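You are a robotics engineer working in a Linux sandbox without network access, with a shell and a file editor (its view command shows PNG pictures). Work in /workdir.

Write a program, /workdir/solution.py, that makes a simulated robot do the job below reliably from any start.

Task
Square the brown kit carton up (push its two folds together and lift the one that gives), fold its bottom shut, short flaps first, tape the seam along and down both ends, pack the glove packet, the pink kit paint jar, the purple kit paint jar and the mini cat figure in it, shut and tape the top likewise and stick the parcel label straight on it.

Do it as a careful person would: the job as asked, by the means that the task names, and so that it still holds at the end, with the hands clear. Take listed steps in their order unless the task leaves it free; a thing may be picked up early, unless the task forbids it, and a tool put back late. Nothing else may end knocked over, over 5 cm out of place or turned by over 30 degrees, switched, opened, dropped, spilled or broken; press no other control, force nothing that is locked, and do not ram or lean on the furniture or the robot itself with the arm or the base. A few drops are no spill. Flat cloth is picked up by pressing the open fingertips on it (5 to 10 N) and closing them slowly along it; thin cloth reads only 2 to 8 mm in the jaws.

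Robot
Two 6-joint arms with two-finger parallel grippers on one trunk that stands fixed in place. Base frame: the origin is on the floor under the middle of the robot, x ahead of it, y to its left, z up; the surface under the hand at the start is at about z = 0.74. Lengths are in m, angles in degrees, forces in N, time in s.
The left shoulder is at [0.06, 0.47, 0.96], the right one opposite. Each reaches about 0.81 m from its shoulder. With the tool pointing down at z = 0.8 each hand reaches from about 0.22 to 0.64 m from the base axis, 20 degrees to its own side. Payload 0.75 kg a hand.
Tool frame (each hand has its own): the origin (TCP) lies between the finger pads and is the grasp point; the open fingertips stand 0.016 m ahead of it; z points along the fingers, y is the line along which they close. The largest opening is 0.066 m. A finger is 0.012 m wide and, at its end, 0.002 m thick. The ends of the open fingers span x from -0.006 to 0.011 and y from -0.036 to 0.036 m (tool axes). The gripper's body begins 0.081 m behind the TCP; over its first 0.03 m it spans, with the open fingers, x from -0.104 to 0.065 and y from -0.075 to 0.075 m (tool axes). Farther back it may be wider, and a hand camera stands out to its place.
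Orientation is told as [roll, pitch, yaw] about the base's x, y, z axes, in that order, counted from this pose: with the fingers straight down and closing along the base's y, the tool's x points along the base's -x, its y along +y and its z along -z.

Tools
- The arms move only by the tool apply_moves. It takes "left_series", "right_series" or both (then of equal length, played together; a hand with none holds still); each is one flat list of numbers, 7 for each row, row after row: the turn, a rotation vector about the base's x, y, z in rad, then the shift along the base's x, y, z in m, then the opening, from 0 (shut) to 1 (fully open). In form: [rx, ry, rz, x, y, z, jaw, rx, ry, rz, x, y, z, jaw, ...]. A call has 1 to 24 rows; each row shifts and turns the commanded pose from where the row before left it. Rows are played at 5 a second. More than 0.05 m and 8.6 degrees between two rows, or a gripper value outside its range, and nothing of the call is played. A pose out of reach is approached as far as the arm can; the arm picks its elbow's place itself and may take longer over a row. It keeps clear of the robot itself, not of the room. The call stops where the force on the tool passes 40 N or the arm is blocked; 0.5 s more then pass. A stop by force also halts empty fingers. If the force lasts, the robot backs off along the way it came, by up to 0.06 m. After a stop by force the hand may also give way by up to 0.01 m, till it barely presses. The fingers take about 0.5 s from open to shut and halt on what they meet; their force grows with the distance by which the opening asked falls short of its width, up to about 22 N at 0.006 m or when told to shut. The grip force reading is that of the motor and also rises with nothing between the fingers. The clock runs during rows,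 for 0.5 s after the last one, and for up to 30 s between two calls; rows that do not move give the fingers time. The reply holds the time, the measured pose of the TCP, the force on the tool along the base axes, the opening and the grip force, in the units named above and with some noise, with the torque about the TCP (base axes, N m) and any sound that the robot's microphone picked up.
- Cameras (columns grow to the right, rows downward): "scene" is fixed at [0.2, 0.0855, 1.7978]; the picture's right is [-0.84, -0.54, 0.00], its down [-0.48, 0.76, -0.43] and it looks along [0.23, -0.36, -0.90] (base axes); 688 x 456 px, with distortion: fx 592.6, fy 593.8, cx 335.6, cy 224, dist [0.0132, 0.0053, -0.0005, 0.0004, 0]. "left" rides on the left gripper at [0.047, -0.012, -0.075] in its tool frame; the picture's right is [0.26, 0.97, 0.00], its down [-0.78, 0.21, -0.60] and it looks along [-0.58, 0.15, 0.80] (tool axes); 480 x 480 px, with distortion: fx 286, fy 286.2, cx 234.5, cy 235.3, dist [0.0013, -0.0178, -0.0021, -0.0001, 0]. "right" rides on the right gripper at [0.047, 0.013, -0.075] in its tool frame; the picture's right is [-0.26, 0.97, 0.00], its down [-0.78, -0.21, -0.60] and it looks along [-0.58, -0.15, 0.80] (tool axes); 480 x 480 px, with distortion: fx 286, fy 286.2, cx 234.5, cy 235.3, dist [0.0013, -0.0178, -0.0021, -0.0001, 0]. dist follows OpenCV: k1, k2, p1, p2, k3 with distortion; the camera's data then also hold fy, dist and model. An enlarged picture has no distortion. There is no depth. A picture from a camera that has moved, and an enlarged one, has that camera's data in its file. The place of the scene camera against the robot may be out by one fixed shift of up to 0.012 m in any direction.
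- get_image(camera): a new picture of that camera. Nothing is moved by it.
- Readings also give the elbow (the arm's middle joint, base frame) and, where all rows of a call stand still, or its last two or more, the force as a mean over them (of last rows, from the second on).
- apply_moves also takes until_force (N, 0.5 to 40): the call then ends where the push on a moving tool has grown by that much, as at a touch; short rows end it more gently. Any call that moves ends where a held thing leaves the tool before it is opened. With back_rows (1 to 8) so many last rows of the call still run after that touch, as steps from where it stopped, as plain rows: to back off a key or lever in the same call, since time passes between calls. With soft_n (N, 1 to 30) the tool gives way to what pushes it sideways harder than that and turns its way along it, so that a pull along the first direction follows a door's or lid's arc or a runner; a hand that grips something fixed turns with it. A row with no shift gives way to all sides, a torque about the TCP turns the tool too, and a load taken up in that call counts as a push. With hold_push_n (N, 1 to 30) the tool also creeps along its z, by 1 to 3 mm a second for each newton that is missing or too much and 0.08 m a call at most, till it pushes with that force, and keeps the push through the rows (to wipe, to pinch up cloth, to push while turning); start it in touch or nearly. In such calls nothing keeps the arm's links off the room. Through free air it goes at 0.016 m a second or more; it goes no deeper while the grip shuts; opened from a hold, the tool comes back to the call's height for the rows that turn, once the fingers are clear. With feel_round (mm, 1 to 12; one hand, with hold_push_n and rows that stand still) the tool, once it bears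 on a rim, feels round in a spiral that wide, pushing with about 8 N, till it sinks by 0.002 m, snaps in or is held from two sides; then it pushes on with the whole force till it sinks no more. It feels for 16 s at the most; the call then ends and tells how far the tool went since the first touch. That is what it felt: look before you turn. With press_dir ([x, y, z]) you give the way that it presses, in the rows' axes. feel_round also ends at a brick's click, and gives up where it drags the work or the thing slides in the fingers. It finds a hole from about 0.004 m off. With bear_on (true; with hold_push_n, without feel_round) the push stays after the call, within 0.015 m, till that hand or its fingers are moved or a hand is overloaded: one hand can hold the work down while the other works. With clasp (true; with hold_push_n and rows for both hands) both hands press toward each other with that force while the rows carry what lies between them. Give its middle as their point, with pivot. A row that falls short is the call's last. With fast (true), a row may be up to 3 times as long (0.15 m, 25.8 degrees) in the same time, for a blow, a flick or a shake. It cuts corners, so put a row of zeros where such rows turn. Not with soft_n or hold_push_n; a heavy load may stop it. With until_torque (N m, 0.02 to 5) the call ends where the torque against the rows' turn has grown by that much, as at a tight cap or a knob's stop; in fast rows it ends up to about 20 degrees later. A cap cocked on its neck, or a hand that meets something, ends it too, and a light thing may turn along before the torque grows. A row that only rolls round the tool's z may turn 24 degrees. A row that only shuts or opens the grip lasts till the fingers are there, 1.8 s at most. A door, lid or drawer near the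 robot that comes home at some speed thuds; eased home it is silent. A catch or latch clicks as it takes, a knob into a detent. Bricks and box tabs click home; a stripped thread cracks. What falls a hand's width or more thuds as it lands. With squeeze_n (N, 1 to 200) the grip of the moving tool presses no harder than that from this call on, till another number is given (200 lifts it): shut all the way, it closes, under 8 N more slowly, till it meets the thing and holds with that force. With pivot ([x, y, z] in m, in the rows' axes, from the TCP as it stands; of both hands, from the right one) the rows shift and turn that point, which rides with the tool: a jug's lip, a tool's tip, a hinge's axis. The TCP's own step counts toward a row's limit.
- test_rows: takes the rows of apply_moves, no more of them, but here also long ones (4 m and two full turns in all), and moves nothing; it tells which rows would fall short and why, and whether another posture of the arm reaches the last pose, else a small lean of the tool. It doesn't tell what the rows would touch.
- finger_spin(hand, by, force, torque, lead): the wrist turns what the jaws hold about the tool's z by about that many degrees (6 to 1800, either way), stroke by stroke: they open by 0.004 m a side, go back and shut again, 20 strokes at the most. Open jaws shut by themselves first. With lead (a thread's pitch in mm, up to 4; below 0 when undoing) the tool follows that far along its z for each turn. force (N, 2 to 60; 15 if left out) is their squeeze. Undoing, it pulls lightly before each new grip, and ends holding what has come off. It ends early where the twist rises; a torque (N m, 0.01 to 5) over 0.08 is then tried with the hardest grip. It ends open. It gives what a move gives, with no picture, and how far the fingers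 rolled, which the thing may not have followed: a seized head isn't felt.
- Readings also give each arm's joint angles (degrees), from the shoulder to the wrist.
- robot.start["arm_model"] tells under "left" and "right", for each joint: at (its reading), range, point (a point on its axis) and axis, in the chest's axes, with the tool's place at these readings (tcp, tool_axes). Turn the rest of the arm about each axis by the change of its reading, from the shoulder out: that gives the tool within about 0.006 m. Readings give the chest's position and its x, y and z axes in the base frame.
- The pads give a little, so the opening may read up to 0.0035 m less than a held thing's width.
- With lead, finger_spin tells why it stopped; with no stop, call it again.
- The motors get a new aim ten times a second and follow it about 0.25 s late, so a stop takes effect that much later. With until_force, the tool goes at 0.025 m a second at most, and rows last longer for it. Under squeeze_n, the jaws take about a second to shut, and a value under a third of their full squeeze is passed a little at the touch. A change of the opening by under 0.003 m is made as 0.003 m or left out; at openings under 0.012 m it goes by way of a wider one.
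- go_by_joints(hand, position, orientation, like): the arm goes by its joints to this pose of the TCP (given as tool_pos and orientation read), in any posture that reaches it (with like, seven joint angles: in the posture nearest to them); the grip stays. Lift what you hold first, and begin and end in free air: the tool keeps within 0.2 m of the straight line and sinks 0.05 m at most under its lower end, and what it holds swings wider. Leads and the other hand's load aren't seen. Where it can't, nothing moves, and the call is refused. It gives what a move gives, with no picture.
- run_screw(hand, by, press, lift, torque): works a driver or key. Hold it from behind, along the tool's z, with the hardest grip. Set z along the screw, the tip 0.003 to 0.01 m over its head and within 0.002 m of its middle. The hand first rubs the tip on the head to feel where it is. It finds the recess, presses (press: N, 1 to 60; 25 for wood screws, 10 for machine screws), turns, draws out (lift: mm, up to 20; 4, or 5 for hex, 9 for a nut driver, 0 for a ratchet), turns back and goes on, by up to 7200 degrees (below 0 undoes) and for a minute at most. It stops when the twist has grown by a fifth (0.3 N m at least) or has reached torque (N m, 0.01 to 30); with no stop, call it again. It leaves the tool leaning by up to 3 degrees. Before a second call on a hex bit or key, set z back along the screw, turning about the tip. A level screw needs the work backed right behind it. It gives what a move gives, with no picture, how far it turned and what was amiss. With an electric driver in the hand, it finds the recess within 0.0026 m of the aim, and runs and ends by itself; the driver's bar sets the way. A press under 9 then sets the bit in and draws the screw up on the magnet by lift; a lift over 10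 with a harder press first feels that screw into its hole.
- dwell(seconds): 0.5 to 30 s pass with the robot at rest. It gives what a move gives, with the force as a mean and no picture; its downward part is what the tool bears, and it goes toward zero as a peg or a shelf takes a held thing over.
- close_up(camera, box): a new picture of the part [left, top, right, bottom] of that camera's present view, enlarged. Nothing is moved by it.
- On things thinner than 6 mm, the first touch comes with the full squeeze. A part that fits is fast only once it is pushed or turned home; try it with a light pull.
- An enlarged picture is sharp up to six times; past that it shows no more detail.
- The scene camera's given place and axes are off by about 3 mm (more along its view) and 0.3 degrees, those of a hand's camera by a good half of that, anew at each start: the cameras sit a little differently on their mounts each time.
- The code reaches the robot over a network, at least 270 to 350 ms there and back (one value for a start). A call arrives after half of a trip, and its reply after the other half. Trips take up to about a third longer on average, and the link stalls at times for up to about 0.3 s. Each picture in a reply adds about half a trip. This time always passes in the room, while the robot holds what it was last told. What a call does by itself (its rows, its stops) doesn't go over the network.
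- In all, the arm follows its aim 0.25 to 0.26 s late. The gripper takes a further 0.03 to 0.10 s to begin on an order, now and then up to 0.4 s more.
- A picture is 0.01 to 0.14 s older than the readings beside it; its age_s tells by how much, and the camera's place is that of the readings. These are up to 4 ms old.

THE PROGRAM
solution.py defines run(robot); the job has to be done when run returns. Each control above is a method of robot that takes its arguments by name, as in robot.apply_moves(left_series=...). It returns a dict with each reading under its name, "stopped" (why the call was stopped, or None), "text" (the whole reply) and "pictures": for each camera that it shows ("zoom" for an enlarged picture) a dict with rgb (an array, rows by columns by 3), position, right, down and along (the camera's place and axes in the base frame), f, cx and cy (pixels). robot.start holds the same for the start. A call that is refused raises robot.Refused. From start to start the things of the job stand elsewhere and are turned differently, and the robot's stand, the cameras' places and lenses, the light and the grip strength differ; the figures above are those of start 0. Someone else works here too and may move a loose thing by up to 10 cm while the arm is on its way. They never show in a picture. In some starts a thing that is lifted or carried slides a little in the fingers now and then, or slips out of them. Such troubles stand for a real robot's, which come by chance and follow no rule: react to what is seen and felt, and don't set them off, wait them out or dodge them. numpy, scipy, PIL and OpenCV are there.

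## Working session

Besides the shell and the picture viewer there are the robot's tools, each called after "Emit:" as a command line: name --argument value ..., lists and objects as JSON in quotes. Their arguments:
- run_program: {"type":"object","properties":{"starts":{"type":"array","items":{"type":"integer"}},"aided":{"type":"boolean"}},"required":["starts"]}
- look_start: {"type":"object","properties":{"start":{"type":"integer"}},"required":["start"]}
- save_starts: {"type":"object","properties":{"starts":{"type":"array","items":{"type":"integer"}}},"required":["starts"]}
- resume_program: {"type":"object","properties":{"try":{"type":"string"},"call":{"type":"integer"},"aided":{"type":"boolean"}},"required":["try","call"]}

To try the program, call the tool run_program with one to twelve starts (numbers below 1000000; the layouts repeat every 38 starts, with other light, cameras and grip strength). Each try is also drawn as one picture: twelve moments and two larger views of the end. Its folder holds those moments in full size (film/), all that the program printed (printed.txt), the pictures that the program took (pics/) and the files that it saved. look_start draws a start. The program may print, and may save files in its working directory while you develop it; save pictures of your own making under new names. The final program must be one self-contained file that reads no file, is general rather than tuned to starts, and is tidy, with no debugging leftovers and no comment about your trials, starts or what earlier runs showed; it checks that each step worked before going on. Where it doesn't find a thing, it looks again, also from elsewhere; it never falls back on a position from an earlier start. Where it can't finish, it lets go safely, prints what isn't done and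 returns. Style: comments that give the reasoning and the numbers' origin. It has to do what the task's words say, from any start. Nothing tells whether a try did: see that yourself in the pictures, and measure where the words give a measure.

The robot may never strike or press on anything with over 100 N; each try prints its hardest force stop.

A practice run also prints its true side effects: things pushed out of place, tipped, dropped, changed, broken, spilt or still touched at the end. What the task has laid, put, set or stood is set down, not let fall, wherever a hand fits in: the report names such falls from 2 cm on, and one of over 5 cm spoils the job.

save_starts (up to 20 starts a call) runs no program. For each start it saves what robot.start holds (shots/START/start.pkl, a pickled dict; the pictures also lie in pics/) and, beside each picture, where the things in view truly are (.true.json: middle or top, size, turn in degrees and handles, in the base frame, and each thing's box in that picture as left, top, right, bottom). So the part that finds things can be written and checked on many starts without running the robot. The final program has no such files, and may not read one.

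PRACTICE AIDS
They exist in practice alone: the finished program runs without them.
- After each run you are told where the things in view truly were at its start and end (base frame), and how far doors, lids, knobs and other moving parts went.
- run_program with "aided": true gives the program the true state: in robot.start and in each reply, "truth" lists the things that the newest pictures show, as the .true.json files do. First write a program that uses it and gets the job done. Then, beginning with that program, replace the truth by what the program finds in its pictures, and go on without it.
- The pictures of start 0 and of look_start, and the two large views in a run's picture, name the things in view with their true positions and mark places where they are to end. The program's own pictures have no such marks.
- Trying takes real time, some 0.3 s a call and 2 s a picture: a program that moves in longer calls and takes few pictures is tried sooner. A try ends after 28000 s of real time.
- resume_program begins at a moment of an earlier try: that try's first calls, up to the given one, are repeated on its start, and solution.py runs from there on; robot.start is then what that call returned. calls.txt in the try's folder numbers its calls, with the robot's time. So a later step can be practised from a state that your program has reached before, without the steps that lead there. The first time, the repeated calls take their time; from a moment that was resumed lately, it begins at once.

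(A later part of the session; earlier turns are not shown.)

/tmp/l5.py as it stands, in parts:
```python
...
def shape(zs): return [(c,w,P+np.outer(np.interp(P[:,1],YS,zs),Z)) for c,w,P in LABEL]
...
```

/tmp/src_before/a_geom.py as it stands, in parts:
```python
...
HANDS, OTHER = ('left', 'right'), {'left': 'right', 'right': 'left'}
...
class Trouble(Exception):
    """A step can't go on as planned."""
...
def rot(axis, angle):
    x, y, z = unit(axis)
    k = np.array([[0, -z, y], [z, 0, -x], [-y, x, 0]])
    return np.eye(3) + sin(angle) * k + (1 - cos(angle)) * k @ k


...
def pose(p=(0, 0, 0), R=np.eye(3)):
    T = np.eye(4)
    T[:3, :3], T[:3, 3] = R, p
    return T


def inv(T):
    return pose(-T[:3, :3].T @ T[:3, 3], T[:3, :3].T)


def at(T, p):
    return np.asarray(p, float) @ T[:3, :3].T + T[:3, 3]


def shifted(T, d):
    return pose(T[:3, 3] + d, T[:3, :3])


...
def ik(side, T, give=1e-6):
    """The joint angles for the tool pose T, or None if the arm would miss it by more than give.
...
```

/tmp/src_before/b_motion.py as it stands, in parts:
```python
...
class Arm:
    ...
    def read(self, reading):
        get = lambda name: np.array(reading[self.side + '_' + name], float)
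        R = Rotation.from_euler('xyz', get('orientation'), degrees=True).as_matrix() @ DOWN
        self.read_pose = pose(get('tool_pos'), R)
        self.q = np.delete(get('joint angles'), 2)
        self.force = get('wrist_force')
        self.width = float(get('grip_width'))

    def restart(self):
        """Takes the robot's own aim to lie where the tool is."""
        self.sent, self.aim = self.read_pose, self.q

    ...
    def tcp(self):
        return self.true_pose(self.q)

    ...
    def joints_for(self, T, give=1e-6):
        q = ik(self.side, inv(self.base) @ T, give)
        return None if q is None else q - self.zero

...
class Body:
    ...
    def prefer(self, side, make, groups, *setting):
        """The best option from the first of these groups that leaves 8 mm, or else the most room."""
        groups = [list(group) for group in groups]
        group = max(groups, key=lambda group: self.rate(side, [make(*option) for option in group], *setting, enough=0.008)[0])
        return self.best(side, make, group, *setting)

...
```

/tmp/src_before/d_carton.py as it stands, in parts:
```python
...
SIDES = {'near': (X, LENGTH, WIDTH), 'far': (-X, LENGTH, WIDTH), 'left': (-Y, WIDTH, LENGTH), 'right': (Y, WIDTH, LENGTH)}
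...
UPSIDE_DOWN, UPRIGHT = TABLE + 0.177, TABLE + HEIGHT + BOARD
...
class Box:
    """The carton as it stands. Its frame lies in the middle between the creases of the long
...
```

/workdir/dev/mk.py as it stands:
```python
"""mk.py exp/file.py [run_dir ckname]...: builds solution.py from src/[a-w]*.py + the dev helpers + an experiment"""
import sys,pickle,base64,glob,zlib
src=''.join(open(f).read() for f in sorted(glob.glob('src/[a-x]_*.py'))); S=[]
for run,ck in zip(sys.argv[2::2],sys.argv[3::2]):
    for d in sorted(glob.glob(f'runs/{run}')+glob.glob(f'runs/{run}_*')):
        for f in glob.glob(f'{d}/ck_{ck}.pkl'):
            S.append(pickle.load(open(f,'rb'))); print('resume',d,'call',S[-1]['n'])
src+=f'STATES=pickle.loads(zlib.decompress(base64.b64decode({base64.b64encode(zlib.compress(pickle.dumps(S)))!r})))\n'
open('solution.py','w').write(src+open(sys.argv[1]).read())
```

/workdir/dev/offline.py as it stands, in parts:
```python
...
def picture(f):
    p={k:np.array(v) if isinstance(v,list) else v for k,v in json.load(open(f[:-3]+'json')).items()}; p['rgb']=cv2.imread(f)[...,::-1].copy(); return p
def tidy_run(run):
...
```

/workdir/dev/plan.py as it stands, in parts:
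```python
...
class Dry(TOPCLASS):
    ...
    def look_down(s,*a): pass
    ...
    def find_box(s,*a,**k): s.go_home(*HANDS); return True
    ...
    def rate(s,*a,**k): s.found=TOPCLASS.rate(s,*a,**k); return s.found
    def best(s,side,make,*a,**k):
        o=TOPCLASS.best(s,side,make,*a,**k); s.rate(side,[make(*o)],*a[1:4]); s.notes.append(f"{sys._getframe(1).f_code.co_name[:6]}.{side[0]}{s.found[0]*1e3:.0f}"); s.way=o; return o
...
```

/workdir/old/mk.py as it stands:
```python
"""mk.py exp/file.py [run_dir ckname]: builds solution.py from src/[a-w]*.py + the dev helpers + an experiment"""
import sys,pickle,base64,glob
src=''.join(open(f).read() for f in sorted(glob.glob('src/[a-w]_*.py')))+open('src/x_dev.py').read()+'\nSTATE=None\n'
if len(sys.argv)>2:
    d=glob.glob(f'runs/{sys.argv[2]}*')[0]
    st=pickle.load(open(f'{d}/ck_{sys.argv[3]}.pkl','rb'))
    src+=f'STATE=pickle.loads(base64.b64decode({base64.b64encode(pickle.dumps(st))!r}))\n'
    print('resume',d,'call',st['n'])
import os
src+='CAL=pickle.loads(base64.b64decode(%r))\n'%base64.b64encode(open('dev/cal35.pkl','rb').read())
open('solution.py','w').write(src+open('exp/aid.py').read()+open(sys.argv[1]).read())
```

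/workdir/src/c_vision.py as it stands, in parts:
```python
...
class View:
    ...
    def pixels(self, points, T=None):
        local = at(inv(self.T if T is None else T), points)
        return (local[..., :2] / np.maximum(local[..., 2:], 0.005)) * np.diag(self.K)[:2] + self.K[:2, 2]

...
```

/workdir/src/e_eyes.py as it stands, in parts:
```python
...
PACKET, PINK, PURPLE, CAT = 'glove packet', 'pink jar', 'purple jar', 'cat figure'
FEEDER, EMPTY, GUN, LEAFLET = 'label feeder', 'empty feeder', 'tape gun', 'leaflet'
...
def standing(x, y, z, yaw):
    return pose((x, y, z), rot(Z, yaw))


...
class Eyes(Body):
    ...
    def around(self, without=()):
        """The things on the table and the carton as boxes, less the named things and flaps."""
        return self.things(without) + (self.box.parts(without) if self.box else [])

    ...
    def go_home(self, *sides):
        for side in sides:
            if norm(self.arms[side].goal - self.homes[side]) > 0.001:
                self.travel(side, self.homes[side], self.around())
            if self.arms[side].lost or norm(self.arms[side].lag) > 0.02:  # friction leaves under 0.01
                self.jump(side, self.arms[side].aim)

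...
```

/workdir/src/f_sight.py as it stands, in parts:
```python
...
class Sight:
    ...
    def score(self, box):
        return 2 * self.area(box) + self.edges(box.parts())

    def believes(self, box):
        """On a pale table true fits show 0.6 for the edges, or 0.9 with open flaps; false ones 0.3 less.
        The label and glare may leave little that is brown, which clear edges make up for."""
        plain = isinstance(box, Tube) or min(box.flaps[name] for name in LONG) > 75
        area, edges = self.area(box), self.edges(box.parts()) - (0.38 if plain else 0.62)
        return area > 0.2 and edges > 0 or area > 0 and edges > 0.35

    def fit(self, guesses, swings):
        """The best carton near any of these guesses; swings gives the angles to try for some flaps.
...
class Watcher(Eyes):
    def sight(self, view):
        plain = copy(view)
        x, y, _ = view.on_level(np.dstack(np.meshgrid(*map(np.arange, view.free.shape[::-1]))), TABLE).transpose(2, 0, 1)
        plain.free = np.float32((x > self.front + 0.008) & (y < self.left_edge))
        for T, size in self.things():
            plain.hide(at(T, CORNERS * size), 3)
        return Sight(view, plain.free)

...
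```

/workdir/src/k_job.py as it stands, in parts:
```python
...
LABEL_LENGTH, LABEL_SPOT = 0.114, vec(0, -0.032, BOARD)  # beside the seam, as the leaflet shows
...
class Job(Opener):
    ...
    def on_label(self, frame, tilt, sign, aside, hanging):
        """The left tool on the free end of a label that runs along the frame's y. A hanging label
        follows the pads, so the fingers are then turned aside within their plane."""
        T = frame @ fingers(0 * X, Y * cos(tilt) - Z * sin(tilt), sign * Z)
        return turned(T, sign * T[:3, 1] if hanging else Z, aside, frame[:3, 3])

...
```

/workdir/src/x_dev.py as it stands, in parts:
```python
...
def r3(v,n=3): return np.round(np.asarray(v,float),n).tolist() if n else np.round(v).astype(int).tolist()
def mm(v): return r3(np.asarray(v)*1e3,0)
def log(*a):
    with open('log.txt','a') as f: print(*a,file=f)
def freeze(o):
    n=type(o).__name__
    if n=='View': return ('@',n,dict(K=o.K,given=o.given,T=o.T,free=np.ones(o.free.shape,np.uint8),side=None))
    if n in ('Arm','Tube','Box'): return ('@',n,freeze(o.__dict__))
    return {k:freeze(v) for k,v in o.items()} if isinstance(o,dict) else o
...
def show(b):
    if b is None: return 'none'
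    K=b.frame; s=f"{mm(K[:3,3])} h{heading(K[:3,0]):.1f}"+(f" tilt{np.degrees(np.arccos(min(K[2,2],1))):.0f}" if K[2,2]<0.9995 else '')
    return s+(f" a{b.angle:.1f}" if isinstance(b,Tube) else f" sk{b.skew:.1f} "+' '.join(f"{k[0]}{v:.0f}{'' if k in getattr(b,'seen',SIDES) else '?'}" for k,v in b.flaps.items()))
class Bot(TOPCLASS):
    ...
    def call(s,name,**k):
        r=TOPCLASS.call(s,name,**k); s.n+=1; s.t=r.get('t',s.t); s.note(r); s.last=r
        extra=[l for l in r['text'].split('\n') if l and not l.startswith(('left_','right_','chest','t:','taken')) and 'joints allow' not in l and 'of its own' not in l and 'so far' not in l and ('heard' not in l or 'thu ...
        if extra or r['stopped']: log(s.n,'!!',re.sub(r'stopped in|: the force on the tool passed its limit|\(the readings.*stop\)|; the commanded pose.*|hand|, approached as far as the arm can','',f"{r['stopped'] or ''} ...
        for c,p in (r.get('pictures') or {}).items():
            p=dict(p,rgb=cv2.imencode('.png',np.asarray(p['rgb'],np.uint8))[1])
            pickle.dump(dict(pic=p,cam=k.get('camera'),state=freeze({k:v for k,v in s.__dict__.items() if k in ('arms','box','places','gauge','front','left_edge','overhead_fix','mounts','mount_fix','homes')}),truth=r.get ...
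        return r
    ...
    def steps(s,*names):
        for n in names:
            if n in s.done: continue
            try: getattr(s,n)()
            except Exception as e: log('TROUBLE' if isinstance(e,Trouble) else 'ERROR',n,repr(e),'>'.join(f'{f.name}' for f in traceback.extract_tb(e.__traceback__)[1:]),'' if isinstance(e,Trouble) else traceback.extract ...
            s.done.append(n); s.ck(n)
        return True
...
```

```bash
cd /workdir && sed -n 1,240p src/b_motion.py | cut -c1-200; sed -n 75,112p src/x_dev.py | cut -c1-240
```

```text
# ---------------------------------------------------------------- moving
# A soft joint rests short of its command by its friction and sags under the arm's weight.
# Both are added to the command beforehand. The figures, in degrees, are fits of commanded
# against read joint angles; the sag's are per metre of lever of the elbow, wrist and TCP.

FRICTION = vec(0.2, 1.03, 0.48, 0.32, 0.26, 0.27)
SAG = np.array([[0, 0, 0], [1.66, 0.88, 1.53], [0, 1.55, -0.48], [0, 0, 3.25], [0, 0, 0.9], [0, 0, 0]])
OPENING = 0.066
HOME = {'left': tool((0.28, 0.27, 1.03), -Z, rot(Z, -30) @ Y), 'right': tool((0.28, -0.42, 1.03), -Z, Y)}


class Arm:
    def __init__(self, side, reading):
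        self.side = side
        self.zero = np.zeros(6)  # true minus read joint angles
        self.base = np.eye(4)  # takes the shoulder from its nominal place to its true one
        self.bias = np.zeros(6)  # tracking error that friction and sag don't explain
        self.way = np.zeros(6)  # the way each joint last moved, -1 to 1
        self.jaw = 1.0
        self.load = np.zeros((0, 3))  # points on what the hand holds, in the tool's frame
        self.lost = False  # whether the robot's own aim is known only roughly
        self.read(reading)
        self.restart()

    def read(self, reading):
        get = lambda name: np.array(reading[self.side + '_' + name], float)
        R = Rotation.from_euler('xyz', get('orientation'), degrees=True).as_matrix() @ DOWN
        self.read_pose = pose(get('tool_pos'), R)
        self.q = np.delete(get('joint angles'), 2)
        self.force = get('wrist_force')
        self.width = float(get('grip_width'))

    def restart(self):
        """Takes the robot's own aim to lie where the tool is."""
        self.sent, self.aim = self.read_pose, self.q

    def true_pose(self, q):
        return self.base @ fk(self.side, q + self.zero)

    @property
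    def tcp(self):
        return self.true_pose(self.q)

    @property
    def goal(self):
        return self.true_pose(self.aim)

    @property
    def lag(self):
        """How far the tool is held off its goal."""
        return self.tcp[:3, 3] - self.goal[:3, 3]

    @property
    def stiffness(self):
        """In N/m, for a push from below; the shoulder gives most, at about 150 N m/rad."""
        return 150 / norm((self.goal[:3, 3] - SHOULDER[self.side])[:2]) ** 2

    def joints_for(self, T, give=1e-6):
        q = ik(self.side, inv(self.base) @ T, give)
        return None if q is None else q - self.zero

    def sag(self, q):
        T, elbow, wrist, axes = links(self.side, q)
        pivots = np.array([SHOULDER[self.side]] * 2 + [elbow] + [wrist] * 3)
        levers = [-np.cross(axes, p - pivots)[:, 2] for p in (elbow, wrist, T[:3, 3])]
        return (SAG * np.transpose(levers)).sum(1)

    def command(self, q):
        """The pose to ask for so that the joints go on from their last aim to q."""
        self.way = np.clip(self.way + (q - self.aim) / 0.15, -1, 1)
        self.aim = q
        return fk(self.side, q + FRICTION * self.way - self.sag(q) - self.bias)


class Body:
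    regaining = False

    def __init__(self, robot):
        self.robot = robot
        self.heard = []
        self.arms = {side: Arm(side, robot.start) for side in HANDS}
        self.left, self.right = self.arms['left'], self.arms['right']

    def call(self, name, **arguments):
        reply = getattr(self.robot, name)(**arguments)
        self.heard += re.findall('rip|snap|thud', ' '.join(re.findall('heard:.*', reply['text'])))
        if 'left_tool_pos' in reply:
            for arm in self.arms.values():
                arm.read(reply)
        return reply

    def play(self, tracks, jaws=None, rest=0, **options):
        """Plays lists of joint angles, one row each, and tells whether they ran to their end."""
        for side, jaw in (jaws or {}).items():
            self.arms[side].jaw = float(np.clip(jaw / OPENING, 0, 1))
        arms = [self.arms[side] for side in HANDS if side in tracks or side in (jaws or {})]
        count = max([len(track) for track in tracks.values()] + [1])
        rows = []
        for i in range(count):
            poses = [arm.command(tracks[arm.side][i]) if arm.side in tracks else arm.sent for arm in arms]
            steps = [np.r_[turn_between(arm.sent, T), T[:3, 3] - arm.sent[:3, 3]] for arm, T in zip(arms, poses)]
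            parts = int(max(max(norm(s[:3]) / 0.148, norm(s[3:]) / 0.049) for s in steps)) + 1
            rows += [[s / parts for s in steps]] * parts
            for arm, T in zip(arms, poses):
                arm.sent = T
        rows += [[np.zeros(6)] * len(arms)] * rest
        for first in range(0, len(rows), 24):
            series = {arm.side + '_series': [float(a) for row in rows[first:first + 24] for a in (*row[k], arm.jaw)]
                      for k, arm in enumerate(arms)}
            reply = self.call('apply_moves', **series, **options)
            if reply['stopped'] or 'out of reach' in reply['text']:
                self.regain(arms, reply['stopped'] or '')
                return False
        return True

    def regain(self, moved, why):
        """A call that ends early puts the aims of both arms where the tools are, and a free tool
        then sags below that. The arm that was at rest gets its old aim back."""
        aims = {arm.side: [arm.aim] for arm in self.arms.values() if arm not in moved}
        for arm in self.arms.values():
            arm.restart()
            arm.lost = True
            if arm.side + ' hand' not in why or 'held thing' in why:
                arm.sent = arm.command(arm.q)
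        if aims and not self.regaining:
            self.regaining = True
            self.play(aims)
            self.regaining = False

    def move(self, paths, speed=0.15, turn=35, **options):
        """Moves the tools in step along straight lines through the poses of their paths."""
        paths = {side: [path] if isinstance(path, np.ndarray) else path for side, path in paths.items()}
        last = {side: self.arms[side].goal for side in paths}
        tracks = {side: [self.arms[side].aim] for side in paths}
        for poses in zip(*paths.values()):
            ends = dict(zip(paths, poses))
            seconds = max(max(norm(T[:3, 3] - last[side][:3, 3]) / speed,
                              np.degrees(norm(turn_between(last[side], T))) / turn) for side, T in ends.items())
            count = max(1, int(np.ceil(5 * seconds - 0.01)))
            for side, T in ends.items():
                for i in range(count):
                    q = self.arms[side].joints_for(between(last[side], T, (i + 1) / count), 0.01)
                    if q is None or np.abs(q - tracks[side][-1]).max() > 60:
                        raise Trouble(f'the {side} hand cannot reach {np.round(T[:3, 3], 2)}')
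                    tracks[side].append(q)
            last = ends
        return self.play({side: track[1:] for side, track in tracks.items()}, **options)

    def can_follow(self, side, poses):
        """Whether the hand gets through these nearby poses without its wrist having to swing round."""
        track = [self.arms[side].aim] + [self.arms[side].joints_for(T, 0.003) for T in poses]
        return all(q is not None for q in track) and np.abs(np.diff(track, axis=0)).max() < 55

    def swing(self, side, stations, **options):
        """Moves by straight lines in joint space."""
        track = [self.arms[side].aim]
        self.arms[side].bias = np.zeros(6)  # it holds for one posture only
        for q in stations:
            way = [fk(side, p) for p in np.linspace(track[-1], q, 9)]
            length = max(norm(B[:3, 3] - A[:3, 3]) / 0.042 for A, B in zip(way, way[1:]))
            turn = max(norm(turn_between(A, B)) / 0.135 for A, B in zip(way, way[1:]))
            count = int(max(8 * length, 8 * turn, np.abs(q - track[-1]).max() / 10)) + 1
            track += list(np.linspace(track[-1], q, count + 1)[1:])
        return self.play({side: track[1:]}, **options)

    def room(self, side, boxes, width=None, beside=None):
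        arm = self.arms[side]
        return Room(arm, self.arms[OTHER[side]], boxes, arm.width if width is None else width, beside)

    def travel(self, side, T, boxes, width=None):
        """Takes a hand through free air to T, round these boxes, and sets its opening on the way."""
        arm = self.arms[side]
        goal = arm.joints_for(T, 0.005)
        if goal is None:
            raise Trouble(f'the {side} hand cannot reach {np.round(T[:3, 3], 2)}')
        if width is not None and width < arm.width - 0.01:
            self.grip(side, width)
            if not width and arm.width > 0.0015 and self.grip(side, 0, rest=4) and arm.width > 0.0015:
                raise Trouble(f'the {side} hand has shut on something')
        stations = self.room(side, boxes, width).route(arm.aim, goal)
        return self.swing(side, stations, jaws=None if width is None else {side: width})

    def rate(self, side, paths, boxes, width=0.0, beside=None, enough=0.03):
        """The room and reach left by the best of these paths, each a list of poses, and its index.
        The arm must also be able to aim 35 mm below the last pose, as it does to press."""
        arm, room = self.arms[side], self.room(side, boxes, width, beside)
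        ranked = []
        for index, path in enumerate(paths):
            track = [arm.joints_for(T) for T in path + [shifted(path[-1], -0.035 * Z)]]
            if all(q is not None for q in track) and np.abs(np.diff(track, axis=0)).max() < 90:
                del track[-1]
                reach = min(slack(side, q + arm.zero) for q in track)
                # Among paths with equal room, those that are easily reached come first.
                bonus = 0.1 * min(reach, 0.06) - 2e-5 * np.abs(track[0] - arm.aim).sum()
                ranked.append((min(reach, enough), bonus, index, track))
        best, choice = -1, (-1, None)
        for score, bonus, index, track in sorted(ranked, key=lambda r: -r[0] - r[1]):
            for q in track[::-1]:
                if score + bonus > best:
                    score = min(score, room.clearance(q))
            if score + bonus > best:
                best, choice = score + bonus, (score, index)
        return choice

    def best(self, side, make, options, boxes, width=0.0, beside=None, steps=()):
        """The option for which make gives the path with the most room. Where that is under 15 mm,
        the option's numbers are then varied by these steps for as long as it helps."""
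        room, way = -1, None
        for _ in range(8):
            options = list(options)
            more, index = self.rate(side, [make(*option) for option in options], boxes, width, beside)
            if more < room + 0.0003:
                break
            room, way = more, options[index]
            options = [np.add(way, change) for change in product(*[{-step, 0, step} for step in steps]) if steps and room < 0.015]
        if room < 0:
            raise Trouble(f'the {side} hand has no room')
        return way

    def prefer(self, side, make, groups, *setting):
        """The best option from the first of these groups that leaves 8 mm, or else the most room."""
        groups = [list(group) for group in groups]
        group = max(groups, key=lambda group: self.rate(side, [make(*option) for option in group], *setting, enough=0.008)[0])
        return self.best(side, make, group, *setting)

    def jump(self, side, q):
        """Goes by the robot's own planner, if that agrees; it also makes the aim known exactly."""
        arm = self.arms[side]
        before = arm.aim
        T = arm.command(q)
        angles = Rotation.from_matrix(T[:3, :3] @ DOWN).as_euler('xyz', degrees=True)
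        try:
            self.call('go_by_joints', hand=side, position=T[:3, 3].tolist(), orientation=angles.tolist(),
                      like=np.insert(q, 2, 0).tolist())
        except self.robot.Refused:
            arm.aim = before
            return False
        arm.sent, arm.lost = T, False
        return True

            p=dict(p,rgb=cv2.imencode('.png',np.asarray(p['rgb'],np.uint8))[1])
            pickle.dump(dict(pic=p,cam=k.get('camera'),state=freeze({k:v for k,v in s.__dict__.items() if k in ('arms','box','places','gauge','front','left_edge','overhead_fix','mounts','mount_fix','homes')}),truth=r.get('truth'),tag=s.wher
        return r
    def where(s):
        return '>'.join(dict.fromkeys(f.name for f in traceback.extract_stack() if hasattr(TOPCLASS,f.name) and f.name not in ('call','play','move','swing','look','look_down','find_box','best')))
    def tb(s): return true_box(s.now,s.box,s.gauge)
    def say(s,tag='',hands=HANDS):
        log(s.n,tag,*[f"{h[0].upper()}{mm(s.arms[h].lag)}w{s.arms[h].width*1e3:.1f}" for h in hands],show(s.tb()))
    def rate(s,*a,**k): s.found=TOPCLASS.rate(s,*a,**k); return s.found
    def best(s,side,make,*a,**k):
        o=TOPCLASS.best(s,side,make,*a,**k); s.rate(side,[make(*o)],*a[1:4])
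        if s.verbose==1 or s.found[0]<0.004: log(s.n,'best',s.where(),side,[r3(x,2) if np.ndim(x)<2 else '.' for x in o],mm(s.found[0]))
        return o
    def trace(s,*a,**k):
        s.tr=True; r=TOPCLASS.trace(s,*a,**k); s.tr=False; return r
    def move(s,*a,**k):
        r=TOPCLASS.move(s,*a,**k)
        print(s.n,s.where(),*[f"{h[0].upper()}{mm(s.arms[h].lag)}w{s.arms[h].width*1e3:.1f}" for h in HANDS],show(s.tb()) if s.box else '',file=open('moves.txt','a'))
        return r
    def survey(s):
        TOPCLASS.survey(s); s.call('get_image',camera='scene'); t=true_tube(s.now)
        if t: s.gauge=s.box.frame@inv(standing(*t.frame[:2,3],TABLE,heading(t.frame[:3,0])))
        log('flat',show(s.box),'gauge',mm(at(s.gauge,(0.4,-0.1,TABLE))-V(0.4,-0.1,TABLE)),f'{heading(s.gauge[:3,0]):.1f} edges {s.front:.3f} {s.left_edge:.3f}',*[f'{n[:4]}{s.off(n)}' for n in s.places if n!=LEAFLET])
    def true_place(s,name,like=None):
        like=s.places[name] if like is None else like
        key={PACKET:'glove packet',CAT:'mini cat figure',FEEDER:'parcel label',EMPTY:'none',GUN:'red tape gun'}.get(name,'jar')
        L=[s.gauge@pose(t['centre'],rot(Z,t['yaw']))@pose((0.0365,0.009,0) if name==GUN else (0,0,0)) for k,t in s.now.items() if key in k and 'centre' in t]
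        return min(L,key=lambda K:norm((K-like)[:3,3])) if L else None
    def off(s,name):
        K=s.true_place(name)
        return '?' if K is None else mm((s.places[name]-K)[:2,3])+([] if 'jar' in name else [round(wrap(heading(s.places[name][:3,0])-heading(K[:3,0]),180))])
    def check_place(s,side,name):
        r=TOPCLASS.check_place(s,side,name); (r is None or s.verbose==1 or name in (GUN,FEEDER) and max(np.abs(s.off(name)) if s.off(name)!='?' else [0])>3) and log(s.n,'check',name[:4],None if r is None else 'ok',s.off(name)); return r
    def find_again(s,name):
        TOPCLASS.find_again(s,name); log(s.n,'AGAIN',name,mm(s.places[name][:3,3]),s.off(name))
    def carry(s,side,name,plan,*a):
        r=TOPCLASS.carry(s,side,name,plan,*a); (not r or s.verbose==1) and log(s.n,'carry',side,name[:4],r,mm(plan[2][:3,3]),'lean',round(np.degrees(np.arccos(min(1,-plan[0][2,2]))))); return r
    def report(s,t): log(s.n,'RETRY',t,traceback.format_exc().count('') and '>'.join(f.name for f in traceback.extract_tb(sys.exc_info()[2])[1:]))
```

```bash
cd /workdir && grep -n "def find_box" -A48 src/*.py | cut -d- -f3- | cut -c1-200; grep -n "def prefer" -A14 src/*.py | cut -c1-200; sed -n 1,25p src/k_job.py; sed -n 140,175p src/x_dev.py | cut -c1-250
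```

```text
src/f_sight.py:126:    def find_box(self, **swings):
        """Finds the carton near its supposed place. If that fails it looks wider, and then from each
        hand; it also looks again if the carton has moved far. swings gives the angles at which the
        flaps that were just folded may stand."""
        self.go_home(*HANDS)
        wider, tube = 0, isinstance(self.box, Tube)
        for _ in range(6):
            middle = at(self.box.frame, (0.15, 0, 0.03) if tube else 0 * X)
            view = (wider in (2, 3) and self.look_from_hand(HANDS[3 - wider], middle)
                    or self.look_down(middle, (0.27 if tube else 0.22) + 0.1 * min(wider, 3)))
            sight, guesses = self.sight(view), [self.box]
            if tube:
                yaws = heading(self.box.frame[:3, 0]) + np.arange(-75, 76, 5)
                flat = search([view], FLAT, TABLE, yaws, np.linalg.norm(grid(TABLE) - self.box.frame[:3, 3], axis=-1) < 0.35)
                guesses = [Tube(self.box.frame, angle) for angle in (88, 45, 2)] + [Tube(flat)]
            if wider:
                guesses += [varied(guesses[0], (0, 0, turn, 0, 0, 0, 0, 0)) for turn in (-50, -25, 25, 50)]
            box = sight.fit(guesses, swings)
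            if not sight.believes(box):
                wider += 1
                continue
            old, self.box, self.overview = self.box, box, view
            if (view.side or not wider) and norm((box.frame - old.frame)[:3, 3]) < 0.06:
                return
            wider = 0
        raise Trouble('the carton is not to be seen as it should stand')

src/x_dev.py:113:    def find_box(s,**k):
        K=s.box.frame; est=dict(getattr(s.box,'flaps',{})); s.fb=getattr(s,'fb',int(s.left.q[0]*100))+1
        if HANDTEST and s.fb%3==0: s.hand_test(HANDS[s.fb%2],k)
        try: TOPCLASS.find_box(s,**k)
        finally:
            t=s.tb(); b=s.box; e=''
            if t:
                m=FLAT_MIDDLE if isinstance(b,Tube) else 0*X; d=(at(b.frame,m)-at(t.frame,m))[:2]; h=wrap(heading(b.frame[:3,0])-heading(t.frame[:3,0]))
                if norm(d)>0.003 or abs(h)>1.2: e+=f' ERR{mm(d)},{h:.1f}'
                e+=''.join(f' {n[0]}~{b.flaps[n]:.0f}' for n in est if abs(b.flaps[n]-t.flaps[n])>5)+(f' a~{b.angle:.0f}' if not est and abs(b.angle-t.angle)>5 else '')
                d=(t.frame-K)[:2,3]; h=wrap(heading(t.frame[:3,0])-heading(K[:3,0]))
                if norm(d)>0.008 or abs(h)>3: e+=f' moved{mm(d)},{h:.0f}'
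            log(s.n,s.where().replace('>insist','').split('>')[-1][:9],re.sub(r', (7[34].|91.|84.)\]',']',show(t)+e).replace(', ',','))
    def hand_test(s,side,k):
        s.go_home(*HANDS); tube=isinstance(s.box,Tube); v=s.look_from_hand(side,at(s.box.frame,(0.15,0,0.03) if tube else 0*X))
        if not v: return log(s.n,'HAND',side,'no room')
        S=s.sight(v); G=[Tube(s.box.frame,a) for a in (88,45,2)] if tube else [s.box]; b=S.fit(G,k); t=s.tb()
        e=t and (mm((b.frame-t.frame)[:2,3]),round(wrap(heading(b.frame[:3,0])-heading(t.frame[:3,0])),1),round(b.angle-t.angle) if tube else [round(b.flaps[n]-t.flaps[n]) for n in SIDES])
        print(s.n,side[0],s.where().replace('>insist','').split('>')[-1][:9],S.believes(b),f'{S.area(b):.2f} {S.edges(b.parts()):.2f}',e,file=open('hand.txt','a'))
    def unbend(s,st,fl,*a):
        t=s.tb(); TOPCLASS.unbend(s,st,fl,*a)
        if s.verbose==1: log(s.n,'unbend',*[f'{n} est {abs(s.box.flaps[n])*1.445+17:.0f} true {t.flaps[n] if t else 0:.0f}' for n in fl.values()])
    def plan_room(s): r=TOPCLASS.plan_room(s); any(r) and log(s.n,'ROOM',r); return r
    def push_feeder(s,g,w): n=FEEDER if FEEDER in s.places else EMPTY; a=s.places[n]; TOPCLASS.push_feeder(s,g,w); a is not s.places[n] and log(s.n,'pushed',mm(at(inv(g),s.places[n][:3,3])),round(head
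    def pin_ledge(s,w,h): r=TOPCLASS.pin_ledge(s,w,h); log(s.n,'pin',*w,f'h{h*1e3:.1f} miss {r*1e3:.1f} e{s.err*1e3:.0f}',mm(s.left.lag)); return r
    def feel_table(s,*a): s.err=TOPCLASS.feel_table(s,*a); return s.err
    def true_gun(s):
        t=s.now.get('red tape gun'); N=s.right.tcp@inv(GUN_HOLD)
        if not t: return None
        c,h=at(s.gauge,t['centre']),at(s.gauge,t['handles'][0])
        f=lambda p:np.r_[(N[:3,:3]@spin(p)@V(-.0936,-.0176,0)-(h-c))*1e3,np.degrees(np.arccos((N[:3,:3]@spin(p))[2,2]))-t['tilt'],p*0.01]
        p=least_squares(f,np.ones(3)*.1).x; R=N[:3,:3]@spin(p); s.inhand=p
        return pose(c+R@V(.0365,.009,0),R)
    def gunsay(s,tag='',face=None,file='log.txt'):
        log=lambda *a:print(*a,file=open(file,'a'))
        G=s.true_gun(); b=s.tb()
        if G is None or b is None: return log(s.n,tag,'?')
        N=s.right.tcp@inv(GUN_HOLD); p=at(inv(b.frame),at(G,ROLLER))
        if face: p=V((p-face[0])@face[1],p[1],(p-face[0])@face[2])
        log(s.n,tag,mm(p),'in hand',r3(s.inhand,0),mm(at(inv(N),at(G,ROLLER))-ROLLER),'box',mm(at(inv(s.box.frame),b.frame[:3,3])))
    def sight_gun(s):
        TOPCLASS.sight_gun(s); G=s.true_gun(); log(s.n,f'sight droop {-np.degrees(turn_between(GUN_HOLD,s.hold))[1]:.1f}','' if G is None else f'true {s.inhand[1]:.1f}')
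    def roll(s,face,along,slope,off):
        r=TOPCLASS.roll(s,face,along,slope,off); k='F' if face is END else 'S'
        if isinstance(s.verbose,str) and k in s.verbose: s.gunsay(f'{k} {along*1e3:.0f} {off*1e3:.0f} {r or ""}',face)
        s.gunsay(f'{k} {along*1e3:.0f} {off*1e3:.0f} {r or ""}',face,'rolls.txt')
        s.tag+=(' '+k if off>0.01 and s.tag[-1:]!=k else '')+''.join(f" {'' if x=='rip' else x}{along*1e3:.0f}" for x in r)
        if r and off<0.01 and 'red tape gun' in s.now and s.tb(): G=s.true_gun(); s.lat=getattr(s,'lat',[])+[(at(inv(s.tb().frame),at(G,ROLLER))[1]*1e3,s.inhand[2])]
        return r
src/b_motion.py:220:    def prefer(self, side, make, groups, *setting):
src/b_motion.py-221-        """The best option from the first of these groups that leaves 8 mm, or else the most room."""
src/b_motion.py-222-        groups = [list(group) for group in groups]
src/b_motion.py-223-        group = max(groups, key=lambda group: self.rate(side, [make(*option) for option in group], *setting, enough=0.008)[0])
src/b_motion.py-224-        return self.best(side, make, group, *setting)
src/b_motion.py-225-
src/b_motion.py-226-    def jump(self, side, q):
src/b_motion.py-227-        """Goes by the robot's own planner, if that agrees; it also makes the aim known exactly."""
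src/b_motion.py-228-        arm = self.arms[side]
src/b_motion.py-229-        before = arm.aim
src/b_motion.py-230-        T = arm.command(q)
src/b_motion.py-231-        angles = Rotation.from_matrix(T[:3, :3] @ DOWN).as_euler('xyz', degrees=True)
src/b_motion.py-232-        try:
src/b_motion.py-233-            self.call('go_by_joints', hand=side, position=T[:3, 3].tolist(), orientation=angles.tolist(),
src/b_motion.py-234-                      like=np.insert(q, 2, 0).tolist())
# ---------------------------------------------------------------- the job
# The gun reaches both ends and the seam only with the carton near one place and heading. It is
# turned over where both hands meet its long walls head on, and packed where the left hand
# comes down into it upright.

TAPING = (0.36, -0.115, 125)
CLASP = 0.078  # how far below the shut bottom the hands hold the carton: level with its weight
LABEL_LENGTH, LABEL_SPOT = 0.114, vec(0, -0.032, BOARD)  # beside the seam, as the leaflet shows

# The label as it is held over its spot: it hangs by 35 degrees, but for the third that follows the fingers.
LABEL = LOOKS[FEEDER][2][:2]
HANGING = pose(LABEL_SPOT + vec(-0.0125, 0, 0.074), rot(Y, -35) @ rot(Z, 90))
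BENT_LABEL = [(colour, weight, points + np.outer(0.21 * np.minimum(points[:, 1] + 0.019, 0), Z)) for colour, weight, points in LABEL]


class Job(Opener):
    label_hold, label_fix = None, np.eye(4)

    def short_shut(self, *names, spare=0):
        """The long flaps jam on short ones that rest at 86 degrees or less."""
        return min(self.box.flaps[name] for name in names) > 88 + spare

    def begin_bottom(self):
        place = self.work_place(UPSIDE_DOWN)[1]
        if isinstance(self.box, Tube):
        t=s.now.get('red tape gun'); N=s.right.tcp@inv(GUN_HOLD)
        if not t: return None
        c,h=at(s.gauge,t['centre']),at(s.gauge,t['handles'][0])
        f=lambda p:np.r_[(N[:3,:3]@spin(p)@V(-.0936,-.0176,0)-(h-c))*1e3,np.degrees(np.arccos((N[:3,:3]@spin(p))[2,2]))-t['tilt'],p*0.01]
        p=least_squares(f,np.ones(3)*.1).x; R=N[:3,:3]@spin(p); s.inhand=p
        return pose(c+R@V(.0365,.009,0),R)
    def gunsay(s,tag='',face=None,file='log.txt'):
        log=lambda *a:print(*a,file=open(file,'a'))
        G=s.true_gun(); b=s.tb()
        if G is None or b is None: return log(s.n,tag,'?')
        N=s.right.tcp@inv(GUN_HOLD); p=at(inv(b.frame),at(G,ROLLER))
        if face: p=V((p-face[0])@face[1],p[1],(p-face[0])@face[2])
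        log(s.n,tag,mm(p),'in hand',r3(s.inhand,0),mm(at(inv(N),at(G,ROLLER))-ROLLER),'box',mm(at(inv(s.box.frame),b.frame[:3,3])))
    def sight_gun(s):
        TOPCLASS.sight_gun(s); G=s.true_gun(); log(s.n,f'sight droop {-np.degrees(turn_between(GUN_HOLD,s.hold))[1]:.1f}','' if G is None else f'true {s.inhand[1]:.1f}')
    def roll(s,face,along,slope,off):
        r=TOPCLASS.roll(s,face,along,slope,off); k='F' if face is END else 'S'
        if isinstance(s.verbose,str) and k in s.verbose: s.gunsay(f'{k} {along*1e3:.0f} {off*1e3:.0f} {r or ""}',face)
        s.gunsay(f'{k} {along*1e3:.0f} {off*1e3:.0f} {r or ""}',face,'rolls.txt')
        s.tag+=(' '+k if off>0.01 and s.tag[-1:]!=k else '')+''.join(f" {'' if x=='rip' else x}{along*1e3:.0f}" for x in r)
        if r and off<0.01 and 'red tape gun' in s.now and s.tb(): G=s.true_gun(); s.lat=getattr(s,'lat',[])+[(at(inv(s.tb().frame),at(G,ROLLER))[1]*1e3,s.inhand[2])]
        return r
    def seam_taped(s): r=TOPCLASS.seam_taped(s); t=s.tb(); t and r!=(t.flaps['left']>80) and log(s.n,'TAPE CHECK WRONG',r); return r
    def travel(s,side,T,boxes,width=None):
        q=s.arms[side].joints_for(T,0.005); c=1 if q is None else s.room(side,boxes,width).clearance(q)
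        c<0.003 and log(s.n,'tight travel',s.where(),side,mm(c)); return TOPCLASS.travel(s,side,T,boxes,width)
    def tape(s):
        s.tag=''; s.lat=[]
        try: return TOPCLASS.tape(s)
        finally: log(s.n,'tape',re.sub(r'(?<=\d) (?=-?\d)',',',s.tag),*(['| lat,rot',r3(np.min(s.lat,0),0),r3(np.max(s.lat,0),0)] if s.lat else []))
    def pack(s): TOPCLASS.pack(s); s.go_home(*HANDS); s.look_down(s.box.frame[:3,3],0.15); s.inbox()
    def stick_label(s):
        TOPCLASS.stick_label(s); t=s.now.get('parcel label'); K=s.tb().frame; log(s.n,'LABEL',t and (mm(at(inv(K)@s.gauge,t['centre'])),round(wrap(t['yaw']+heading(s.gauge[:3,0])-heading(K[:3,0])+90,180)-90*0),t['tilt']))
    def find_label(s,v,pat,near):
        r=TOPCLASS.find_label(s,v,pat,near); t=s.now.get('parcel label'); K=s.box.frame
        log(s.n,f'label seen {r[0]:.2f}',mm(at(inv(K),r[1][:3,3])),round(wrap(heading((inv(K)@r[1])[:3,0])+90,180),1),'true',t and (mm(at(inv(K)@s.gauge,t['centre'])),round(wrap(t['yaw']+heading(s.gauge[:3,0])-heading(K[:3,0])+90,180)),t['tilt']),s.l
```

```bash
cd /workdir && grep -n "class Box" -A14 src/*.py | cut -c1-170; grep -n "def go_home" -A16 src/*.py | cut -c1-170; grep -n "def __init__" -A16 src/e_eyes.py | cut -c1-170; grep -n "def put_back" -A14 src/j_open.py | cut -c1-170; sed -n 1,12p src/j_open.py | cut -c1-170;  grep -n "def station" -A10 src/*.py | cut -c1-170; sed -n 175,200p src/x_dev.py | cut -c1-260; cat dev/lib.py | head -20
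```

```text
src/d_carton.py:56:class Box:
src/d_carton.py-57-    """The carton as it stands. Its frame lies in the middle between the creases of the long
src/d_carton.py-58-    upper flaps; x runs along the seam, from the far end to the near one, and z is up."""
src/d_carton.py-59-
src/d_carton.py-60-    def __init__(self, frame, skew=0.0):
src/d_carton.py-61-        self.frame, self.skew = frame, skew  # skew: by how much the short walls are turned off square
src/d_carton.py-62-        self.flaps = dict.fromkeys(SIDES, 0.0)  # 0 is upright, 90 is shut
src/d_carton.py-63-
src/d_carton.py-64-    def hinge(self, name, angle):
src/d_carton.py-65-        """A flap's frame: x along its crease, y out of its outer face, z to its free edge."""
src/d_carton.py-66-        out, span, _ = SIDES[name]
src/d_carton.py-67-        slanted = rot(Z, -self.skew) @ out
src/d_carton.py-68-        # The short flaps are creased one board lower, so that the long ones lie on them.
src/d_carton.py-69-        middle, out = (out * span / 2 - Z * BOARD, slanted) if span == LENGTH else (slanted * span / 2, out)
src/d_carton.py-70-        along = np.cross(out, Z)
src/e_eyes.py:154:    def go_home(self, *sides):
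src/e_eyes.py-155-        for side in sides:
src/e_eyes.py-156-            if norm(self.arms[side].goal - self.homes[side]) > 0.001:
src/e_eyes.py-157-                self.travel(side, self.homes[side], self.around())
src/e_eyes.py-158-            if self.arms[side].lost or norm(self.arms[side].lag) > 0.02:  # friction leaves under 0.01
src/e_eyes.py-159-                self.jump(side, self.arms[side].aim)
src/e_eyes.py-160-
src/e_eyes.py-161-    def look_round(self, side, stations):
src/e_eyes.py-162-        """Views from those of these stations that the hand has room for."""
src/e_eyes.py-163-        views = []
src/e_eyes.py-164-        self.go_home(OTHER[side])
src/e_eyes.py-165-        for eye, target, roll in stations:
src/e_eyes.py-166-            T = self.aim_camera(side, eye, (*target, TABLE), roll)
src/e_eyes.py-167-            if self.rate(side, [[T]], self.around(), OPENING)[0] > 0.012:
src/e_eyes.py-168-                self.travel(side, T, self.around(), OPENING)
src/e_eyes.py-169-                views.append(self.look(side))
src/e_eyes.py-170-        return views
79:    def __init__(self, robot):
80-        super().__init__(robot)
81-        self.box = None
82-        self.places = {}  # the frames of the loose things on the table
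83-        self.confirmed = self.front = self.left_edge = None
84-        self.overhead = View(robot.start['pictures']['scene'])
85-        self.overhead_fix = np.eye(4)
86-        self.mounts = {side: inv(arm.read_pose) @ camera_pose(robot.start['pictures'][side])
87-                       for side, arm in self.arms.items()}
88-        self.mount_fix = dict.fromkeys(HANDS, np.eye(4))
89-        self.homes = {side: self.choose_home(side) for side in HANDS}
90-
91-    def choose_home(self, side):
92-        """Where the scene camera looks over an arm, that arm waits turned outward. If the camera is so
93-        low that the elbow still hides the carton, the right arm also stretches out."""
94-        work = np.array(list(product(np.arange(0.26, 0.6, 0.05), np.arange(-0.28, 0.06, 0.05), (TABLE, 0.98))))
95-        sight = np.linspace(work, self.overhead.T[:3, 3], 50)
137:    def put_back(self):
138-        """What was moved aside has to end within 5 cm of its place. The feeder stops a little
139-        short, which leaves the carton room."""
140-        if self.feeder_was is not None:
141-            self.push_feeder(self.feeder_was @ pose(-0.012 * X), 0.028)
142-        if self.gun_was is not None or self.gun_home is not None:
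143-            self.move_gun(self.gun_home if self.gun_was is None else self.gun_was)
144-
145-    def bring_flat(self, goal):
146-        """One hand can only shift the flat carton. It is turned by both, at a place where the
147-        left one reaches it."""
148-        start, things = self.box.frame, self.things()
149-        unturned = shifted(start, at(goal, FLAT_MIDDLE) - at(start, FLAT_MIDDLE))
150-
151-        def merit(turning):
# ---------------------------------------------------------------- squaring the carton up
# Pushed from both folds the flat carton only tilts, so its lower layer is held down. The long flap
# below juts out 3.5 mm beyond the short one above, and the left fingertip presses on that ledge.
# The right hand pushes the other fold toward the first and lifts it. The creases spring back by
# over 50 degrees, so it goes on to where they end, at 135 degrees.

LEDGE = vec(0.12, -FLAT_HALF + 0.0015, BOARD)
SWING = (8, 16, 25, 35, 46, 58, 72, 86, 100, 112, 122, 130, 138)
FLAT_POINTS = np.vstack([border(0, FLAT_LENGTH, -FLAT_HALF, FLAT_HALF, 0.01, -0.001, 0.012), rectangle(0, FLAT_LENGTH, -0.1, 0.1, 0.01, 0.06)])
FLAT_MIDDLE = vec(FLAT_LENGTH / 2, 0, 0)
FLAT_SPOTS = {'left': vec(0.02, -0.105, 0.008), 'right': vec(0.2, 0, FLAT_TOP)}
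# The space that the flaps sweep, from 65 mm up and less the 8 mm that a hand is asked to keep.
src/k_job.py:52:    def station(self, z):
src/k_job.py-53-        """The place for taping, as near the middle as the things on the table let the carton turn."""
src/k_job.py-54-        x, ring = max(TAPING[0], self.front + 0.09), 0.142 * RING
src/k_job.py-55-        places = [standing(x - nearer, TAPING[1] - aside, z, TAPING[2]) for aside in (0, 0.015, 0.03, 0.05) for nearer in (0, 0.015)]
src/k_job.py-56-        return max(places, key=lambda K: min(gap(ring + (*K[:2, 3], TABLE + 0.03), self.things()), 0.01))
src/k_job.py-57-
src/k_job.py-58-    def tape_end(self, station, within):
src/k_job.py-59-        def step():
src/k_job.py-60-            self.place_box(station, within=within)
src/k_job.py-61-            self.take_gun()
src/k_job.py-62-            self.tape()
        log(s.n,f'label seen {r[0]:.2f}',mm(at(inv(K),r[1][:3,3])),round(wrap(heading((inv(K)@r[1])[:3,0])+90,180),1),'true',t and (mm(at(inv(K)@s.gauge,t['centre'])),round(wrap(t['yaw']+heading(s.gauge[:3,0])-heading(K[:3,0])+90,180)),t['tilt']),s.label_hold,
    def seal_bottom(s): s.seal()
    def seal_top(s): s.seal()
    def inbox(s):
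        log(s.n,'in box',[(k[:5],mm(at(inv(s.box.frame)@s.gauge,V(*t['centre']))),round(wrap(t['yaw']-heading(s.box.frame[:3,0]),180)),t['tilt']) for k,t in s.now.items() if ('jar' in k or 'cat' in k or 'glove' in k) and 'centre' in t])
    def steps(s,*names):
        for n in names:
            if n in s.done: continue
            try: getattr(s,n)()
            except Exception as e: log('TROUBLE' if isinstance(e,Trouble) else 'ERROR',n,repr(e),'>'.join(f'{f.name}' for f in traceback.extract_tb(e.__traceback__)[1:]),'' if isinstance(e,Trouble) else traceback.extract_tb(e.__traceback__)[-1].line); s.call('
            s.done.append(n); s.ck(n)
        return True
ALL='survey make_room square_up shut_bottom seal_bottom swivel flip fill shut_top seal_top take_label stick_label put_back'.split()
import glob as _g
for _f in sorted(_g.glob('/workdir/src/[a-x]_*.py')): exec(compile(open(_f).read(),_f,'exec'))
np.set_printoptions(precision=3,suppress=True,linewidth=170)
exec(open('/workdir/dev/data.py').read())
```

```bash
cd /workdir && cat > exp/o296b.py <<'EOF'
exec(open('/workdir/dev/offline.py').read())
b,view=tidy_run('143_start296')
start=b.places[FEEDER].copy()
v=view(1187); best=None
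for x,y in ((0.36,-0.115),(0.38,0.0),(0.38,-0.05)):
    b.box=Box(standing(x,y,UPRIGHT,125)); b.box.flaps=dict.fromkeys(SIDES,90.)
    s=b.sight(v); f=s.fit([b.box],{}); print(show(f),s.believes(f),s.score(f))
    if best is None or s.score(f)>best[0]: best=(s.score(f),f)
b.box=best[1]
for n in (PINK,PURPLE,PACKET,CAT): b.places.pop(n)
b.places[FEEDER]=standing(0.389,0.188,0.815,-61.3); b.feeder_was=start
def path(*way):
    T = b.on_label(b.places[FEEDER] @ pose((0, 0.016 - LABEL_LENGTH / 2, 0)), *way, False)
    peeled = shifted(T, 0.06 * (Z - b.places[FEEDER][:3, 1]))
    return [shifted(peeled, 0.08 * Z), peeled, shifted(T, -0.045 * T[:3, 2]), T]
def can_lay(way):
    b.label_hold = way[1:]
    return all(b.can_lay(pose(R=rot(Z, turn))) for turn in (-5, 5, 0))
groups = [list(filter(can_lay, product((20, 30), (1, -1), [aside]))) for aside in (0, -20, 20, -40, 40, -60)]
for g in groups: print([(w,round(b.rate('left',[path(*w)],b.around([FEEDER]),0.025)[0],4)) for w in g])
way=b.prefer('left', path, groups, b.around([FEEDER]), 0.025); print(way,[b.left.joints_for(T).round(0) for T in path(*way)])
v=view(1190); p=picture('runs/143_start296/pics/1190_zoom.png'); im=p['rgb'][...,::-1].copy(); k=im.shape[1]/v.colours.shape[1]
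for T,c in ((path(*way)[2],(0,255,0)),(path(*way)[3],(0,0,255))):
    for s in (-1,1):
        P_=v.pixels(at(T,np.array([[0,s*0.0125,0.016],[0,s*0.0125,0],[0,s*0.0125,-0.03]])))*k
        cv2.polylines(im,[P_.astype(np.int32)],False,c,2)
    P_=v.pixels(at(T,np.array([[0,-0.075,-0.081],[0,0.075,-0.081]])))*k; cv2.polylines(im,[P_.astype(np.int32)],False,c,2)
cv2.imwrite('v/a.png',im)
b.n=1182; b.t=2312
import os; os.makedirs('runs/900_start296',exist_ok=True)
pickle.dump(freeze({k:v for k,v in b.__dict__.items() if k not in ('robot','left','right','last','verbose','cheat','overview')}),open('runs/900_start296/ck_x.pkl','wb'))
EOF
time python3 exp/o296b.py
```

```text
[366, -117, 845] h124.7 sk-3.2 n90 f90 l90 r90 True 2.5031132970765566
[366, -116, 845] h124.4 sk-3.5 n90 f90 l90 r90 True 2.510920516244852
[366, -118, 845] h124.9 sk-3.2 n90 f90 l90 r90 True 2.4957392605595934
[]
[((20, 1, -20), np.float64(-0.0115)), ((20, -1, -20), np.float64(-0.0151)), ((30, 1, -20), np.float64(-0.0039)), ((30, -1, -20), np.float64(-0.0056))]
[((20, 1, 20), np.float64(-0.0013)), ((20, -1, 20), np.float64(0.0075)), ((30, 1, 20), np.float64(0.0035)), ((30, -1, 20), np.float64(0.0249))]
[((20, 1, -40), np.float64(-0.0151)), ((20, -1, -40), np.float64(-0.0104)), ((30, 1, -40), np.float64(-0.0056)), ((30, -1, -40), np.float64(-0.0029))]
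[((20, 1, 40), -1), ((20, -1, 40), np.float64(0.0002)), ((30, 1, 40), np.float64(-0.0005)), ((30, -1, 40), np.float64(0.0121))]
[((20, -1, -60), np.float64(0.0084)), ((30, -1, -60), np.float64(0.0108))]
(30, -1, 20) [array([  76.,   31.,   83.,  -45.,  105., -141.]), array([  76.,   39.,   86.,  -44.,   97., -133.]), array([  73.,   44.,   84.,  -46.,   93., -132.]), array([  69.,   44.,   90.,  -48.,   87., -130.])]
real	0m16.509s
user	0m18.846s
sys	0m0.107s
```

View /workdir/v/a.png

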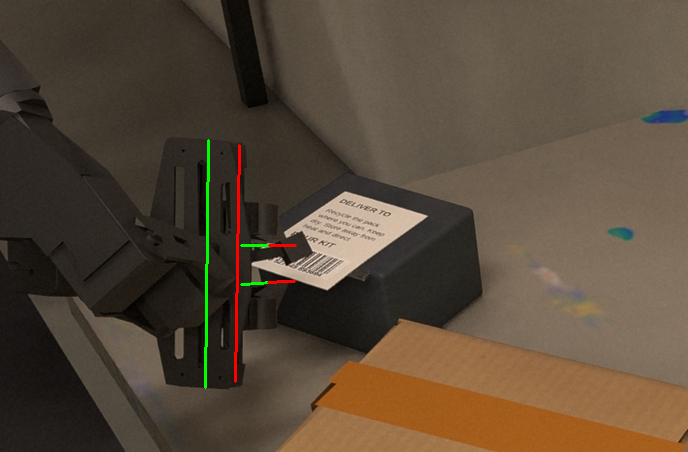

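```bash
cd /workdir && cat > exp/l1.py <<'EOF'
class Probe(Bot):
    def shot(s,tag):
        s.call('get_image',camera='left'); s.look_down(s.places[FEEDER][:3,3],0.09); t=s.now.get('parcel label')
        log(s.n,tag,'lag',mm(s.left.lag),'w',s.left.width,'tcp in label',mm(at(inv(s.places[FEEDER]),s.left.tcp[:3,3])),'F',r3(s.left.force,1),t and (t['centre'],t['yaw'],t['tilt']))
    def descend(s,side,T,speed=0.08):
        s.shot('before'); r=Bot.descend(s,side,T,speed); s.shot(f'down {r}'); return r
    def grip(s,side,width,**k):
        r=Bot.grip(s,side,width,**k)
        if k.get('squeeze_n')==200: s.shot('gripped'); s.peel=True
        return r
    def move(s,*a,**k):
        r=Bot.move(s,*a,**k)
        if getattr(s,'peel',0): s.peel=False; s.shot(f'peeled {r}'); s.tries=getattr(s,'tries',0)+1
        elif getattr(s,'tries',0)>=2: raise Trouble('enough')
        return r
def run(robot):
    b=Probe(robot,STATES)
    for a in b.arms.values(): a.read(robot.start); a.restart(); a.lost=True; a.aim=ik(a.side,inv(a.base)@b.homes[a.side])-a.zero; log(r3(a.q,0),r3(a.aim,0))
    b.go_home(*HANDS); b.find_box(); b.steps('take_label')
EOF
python3 dev/mk.py exp/l1.py 900 x
```

```text
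resume runs/900_start296 call 1182
```

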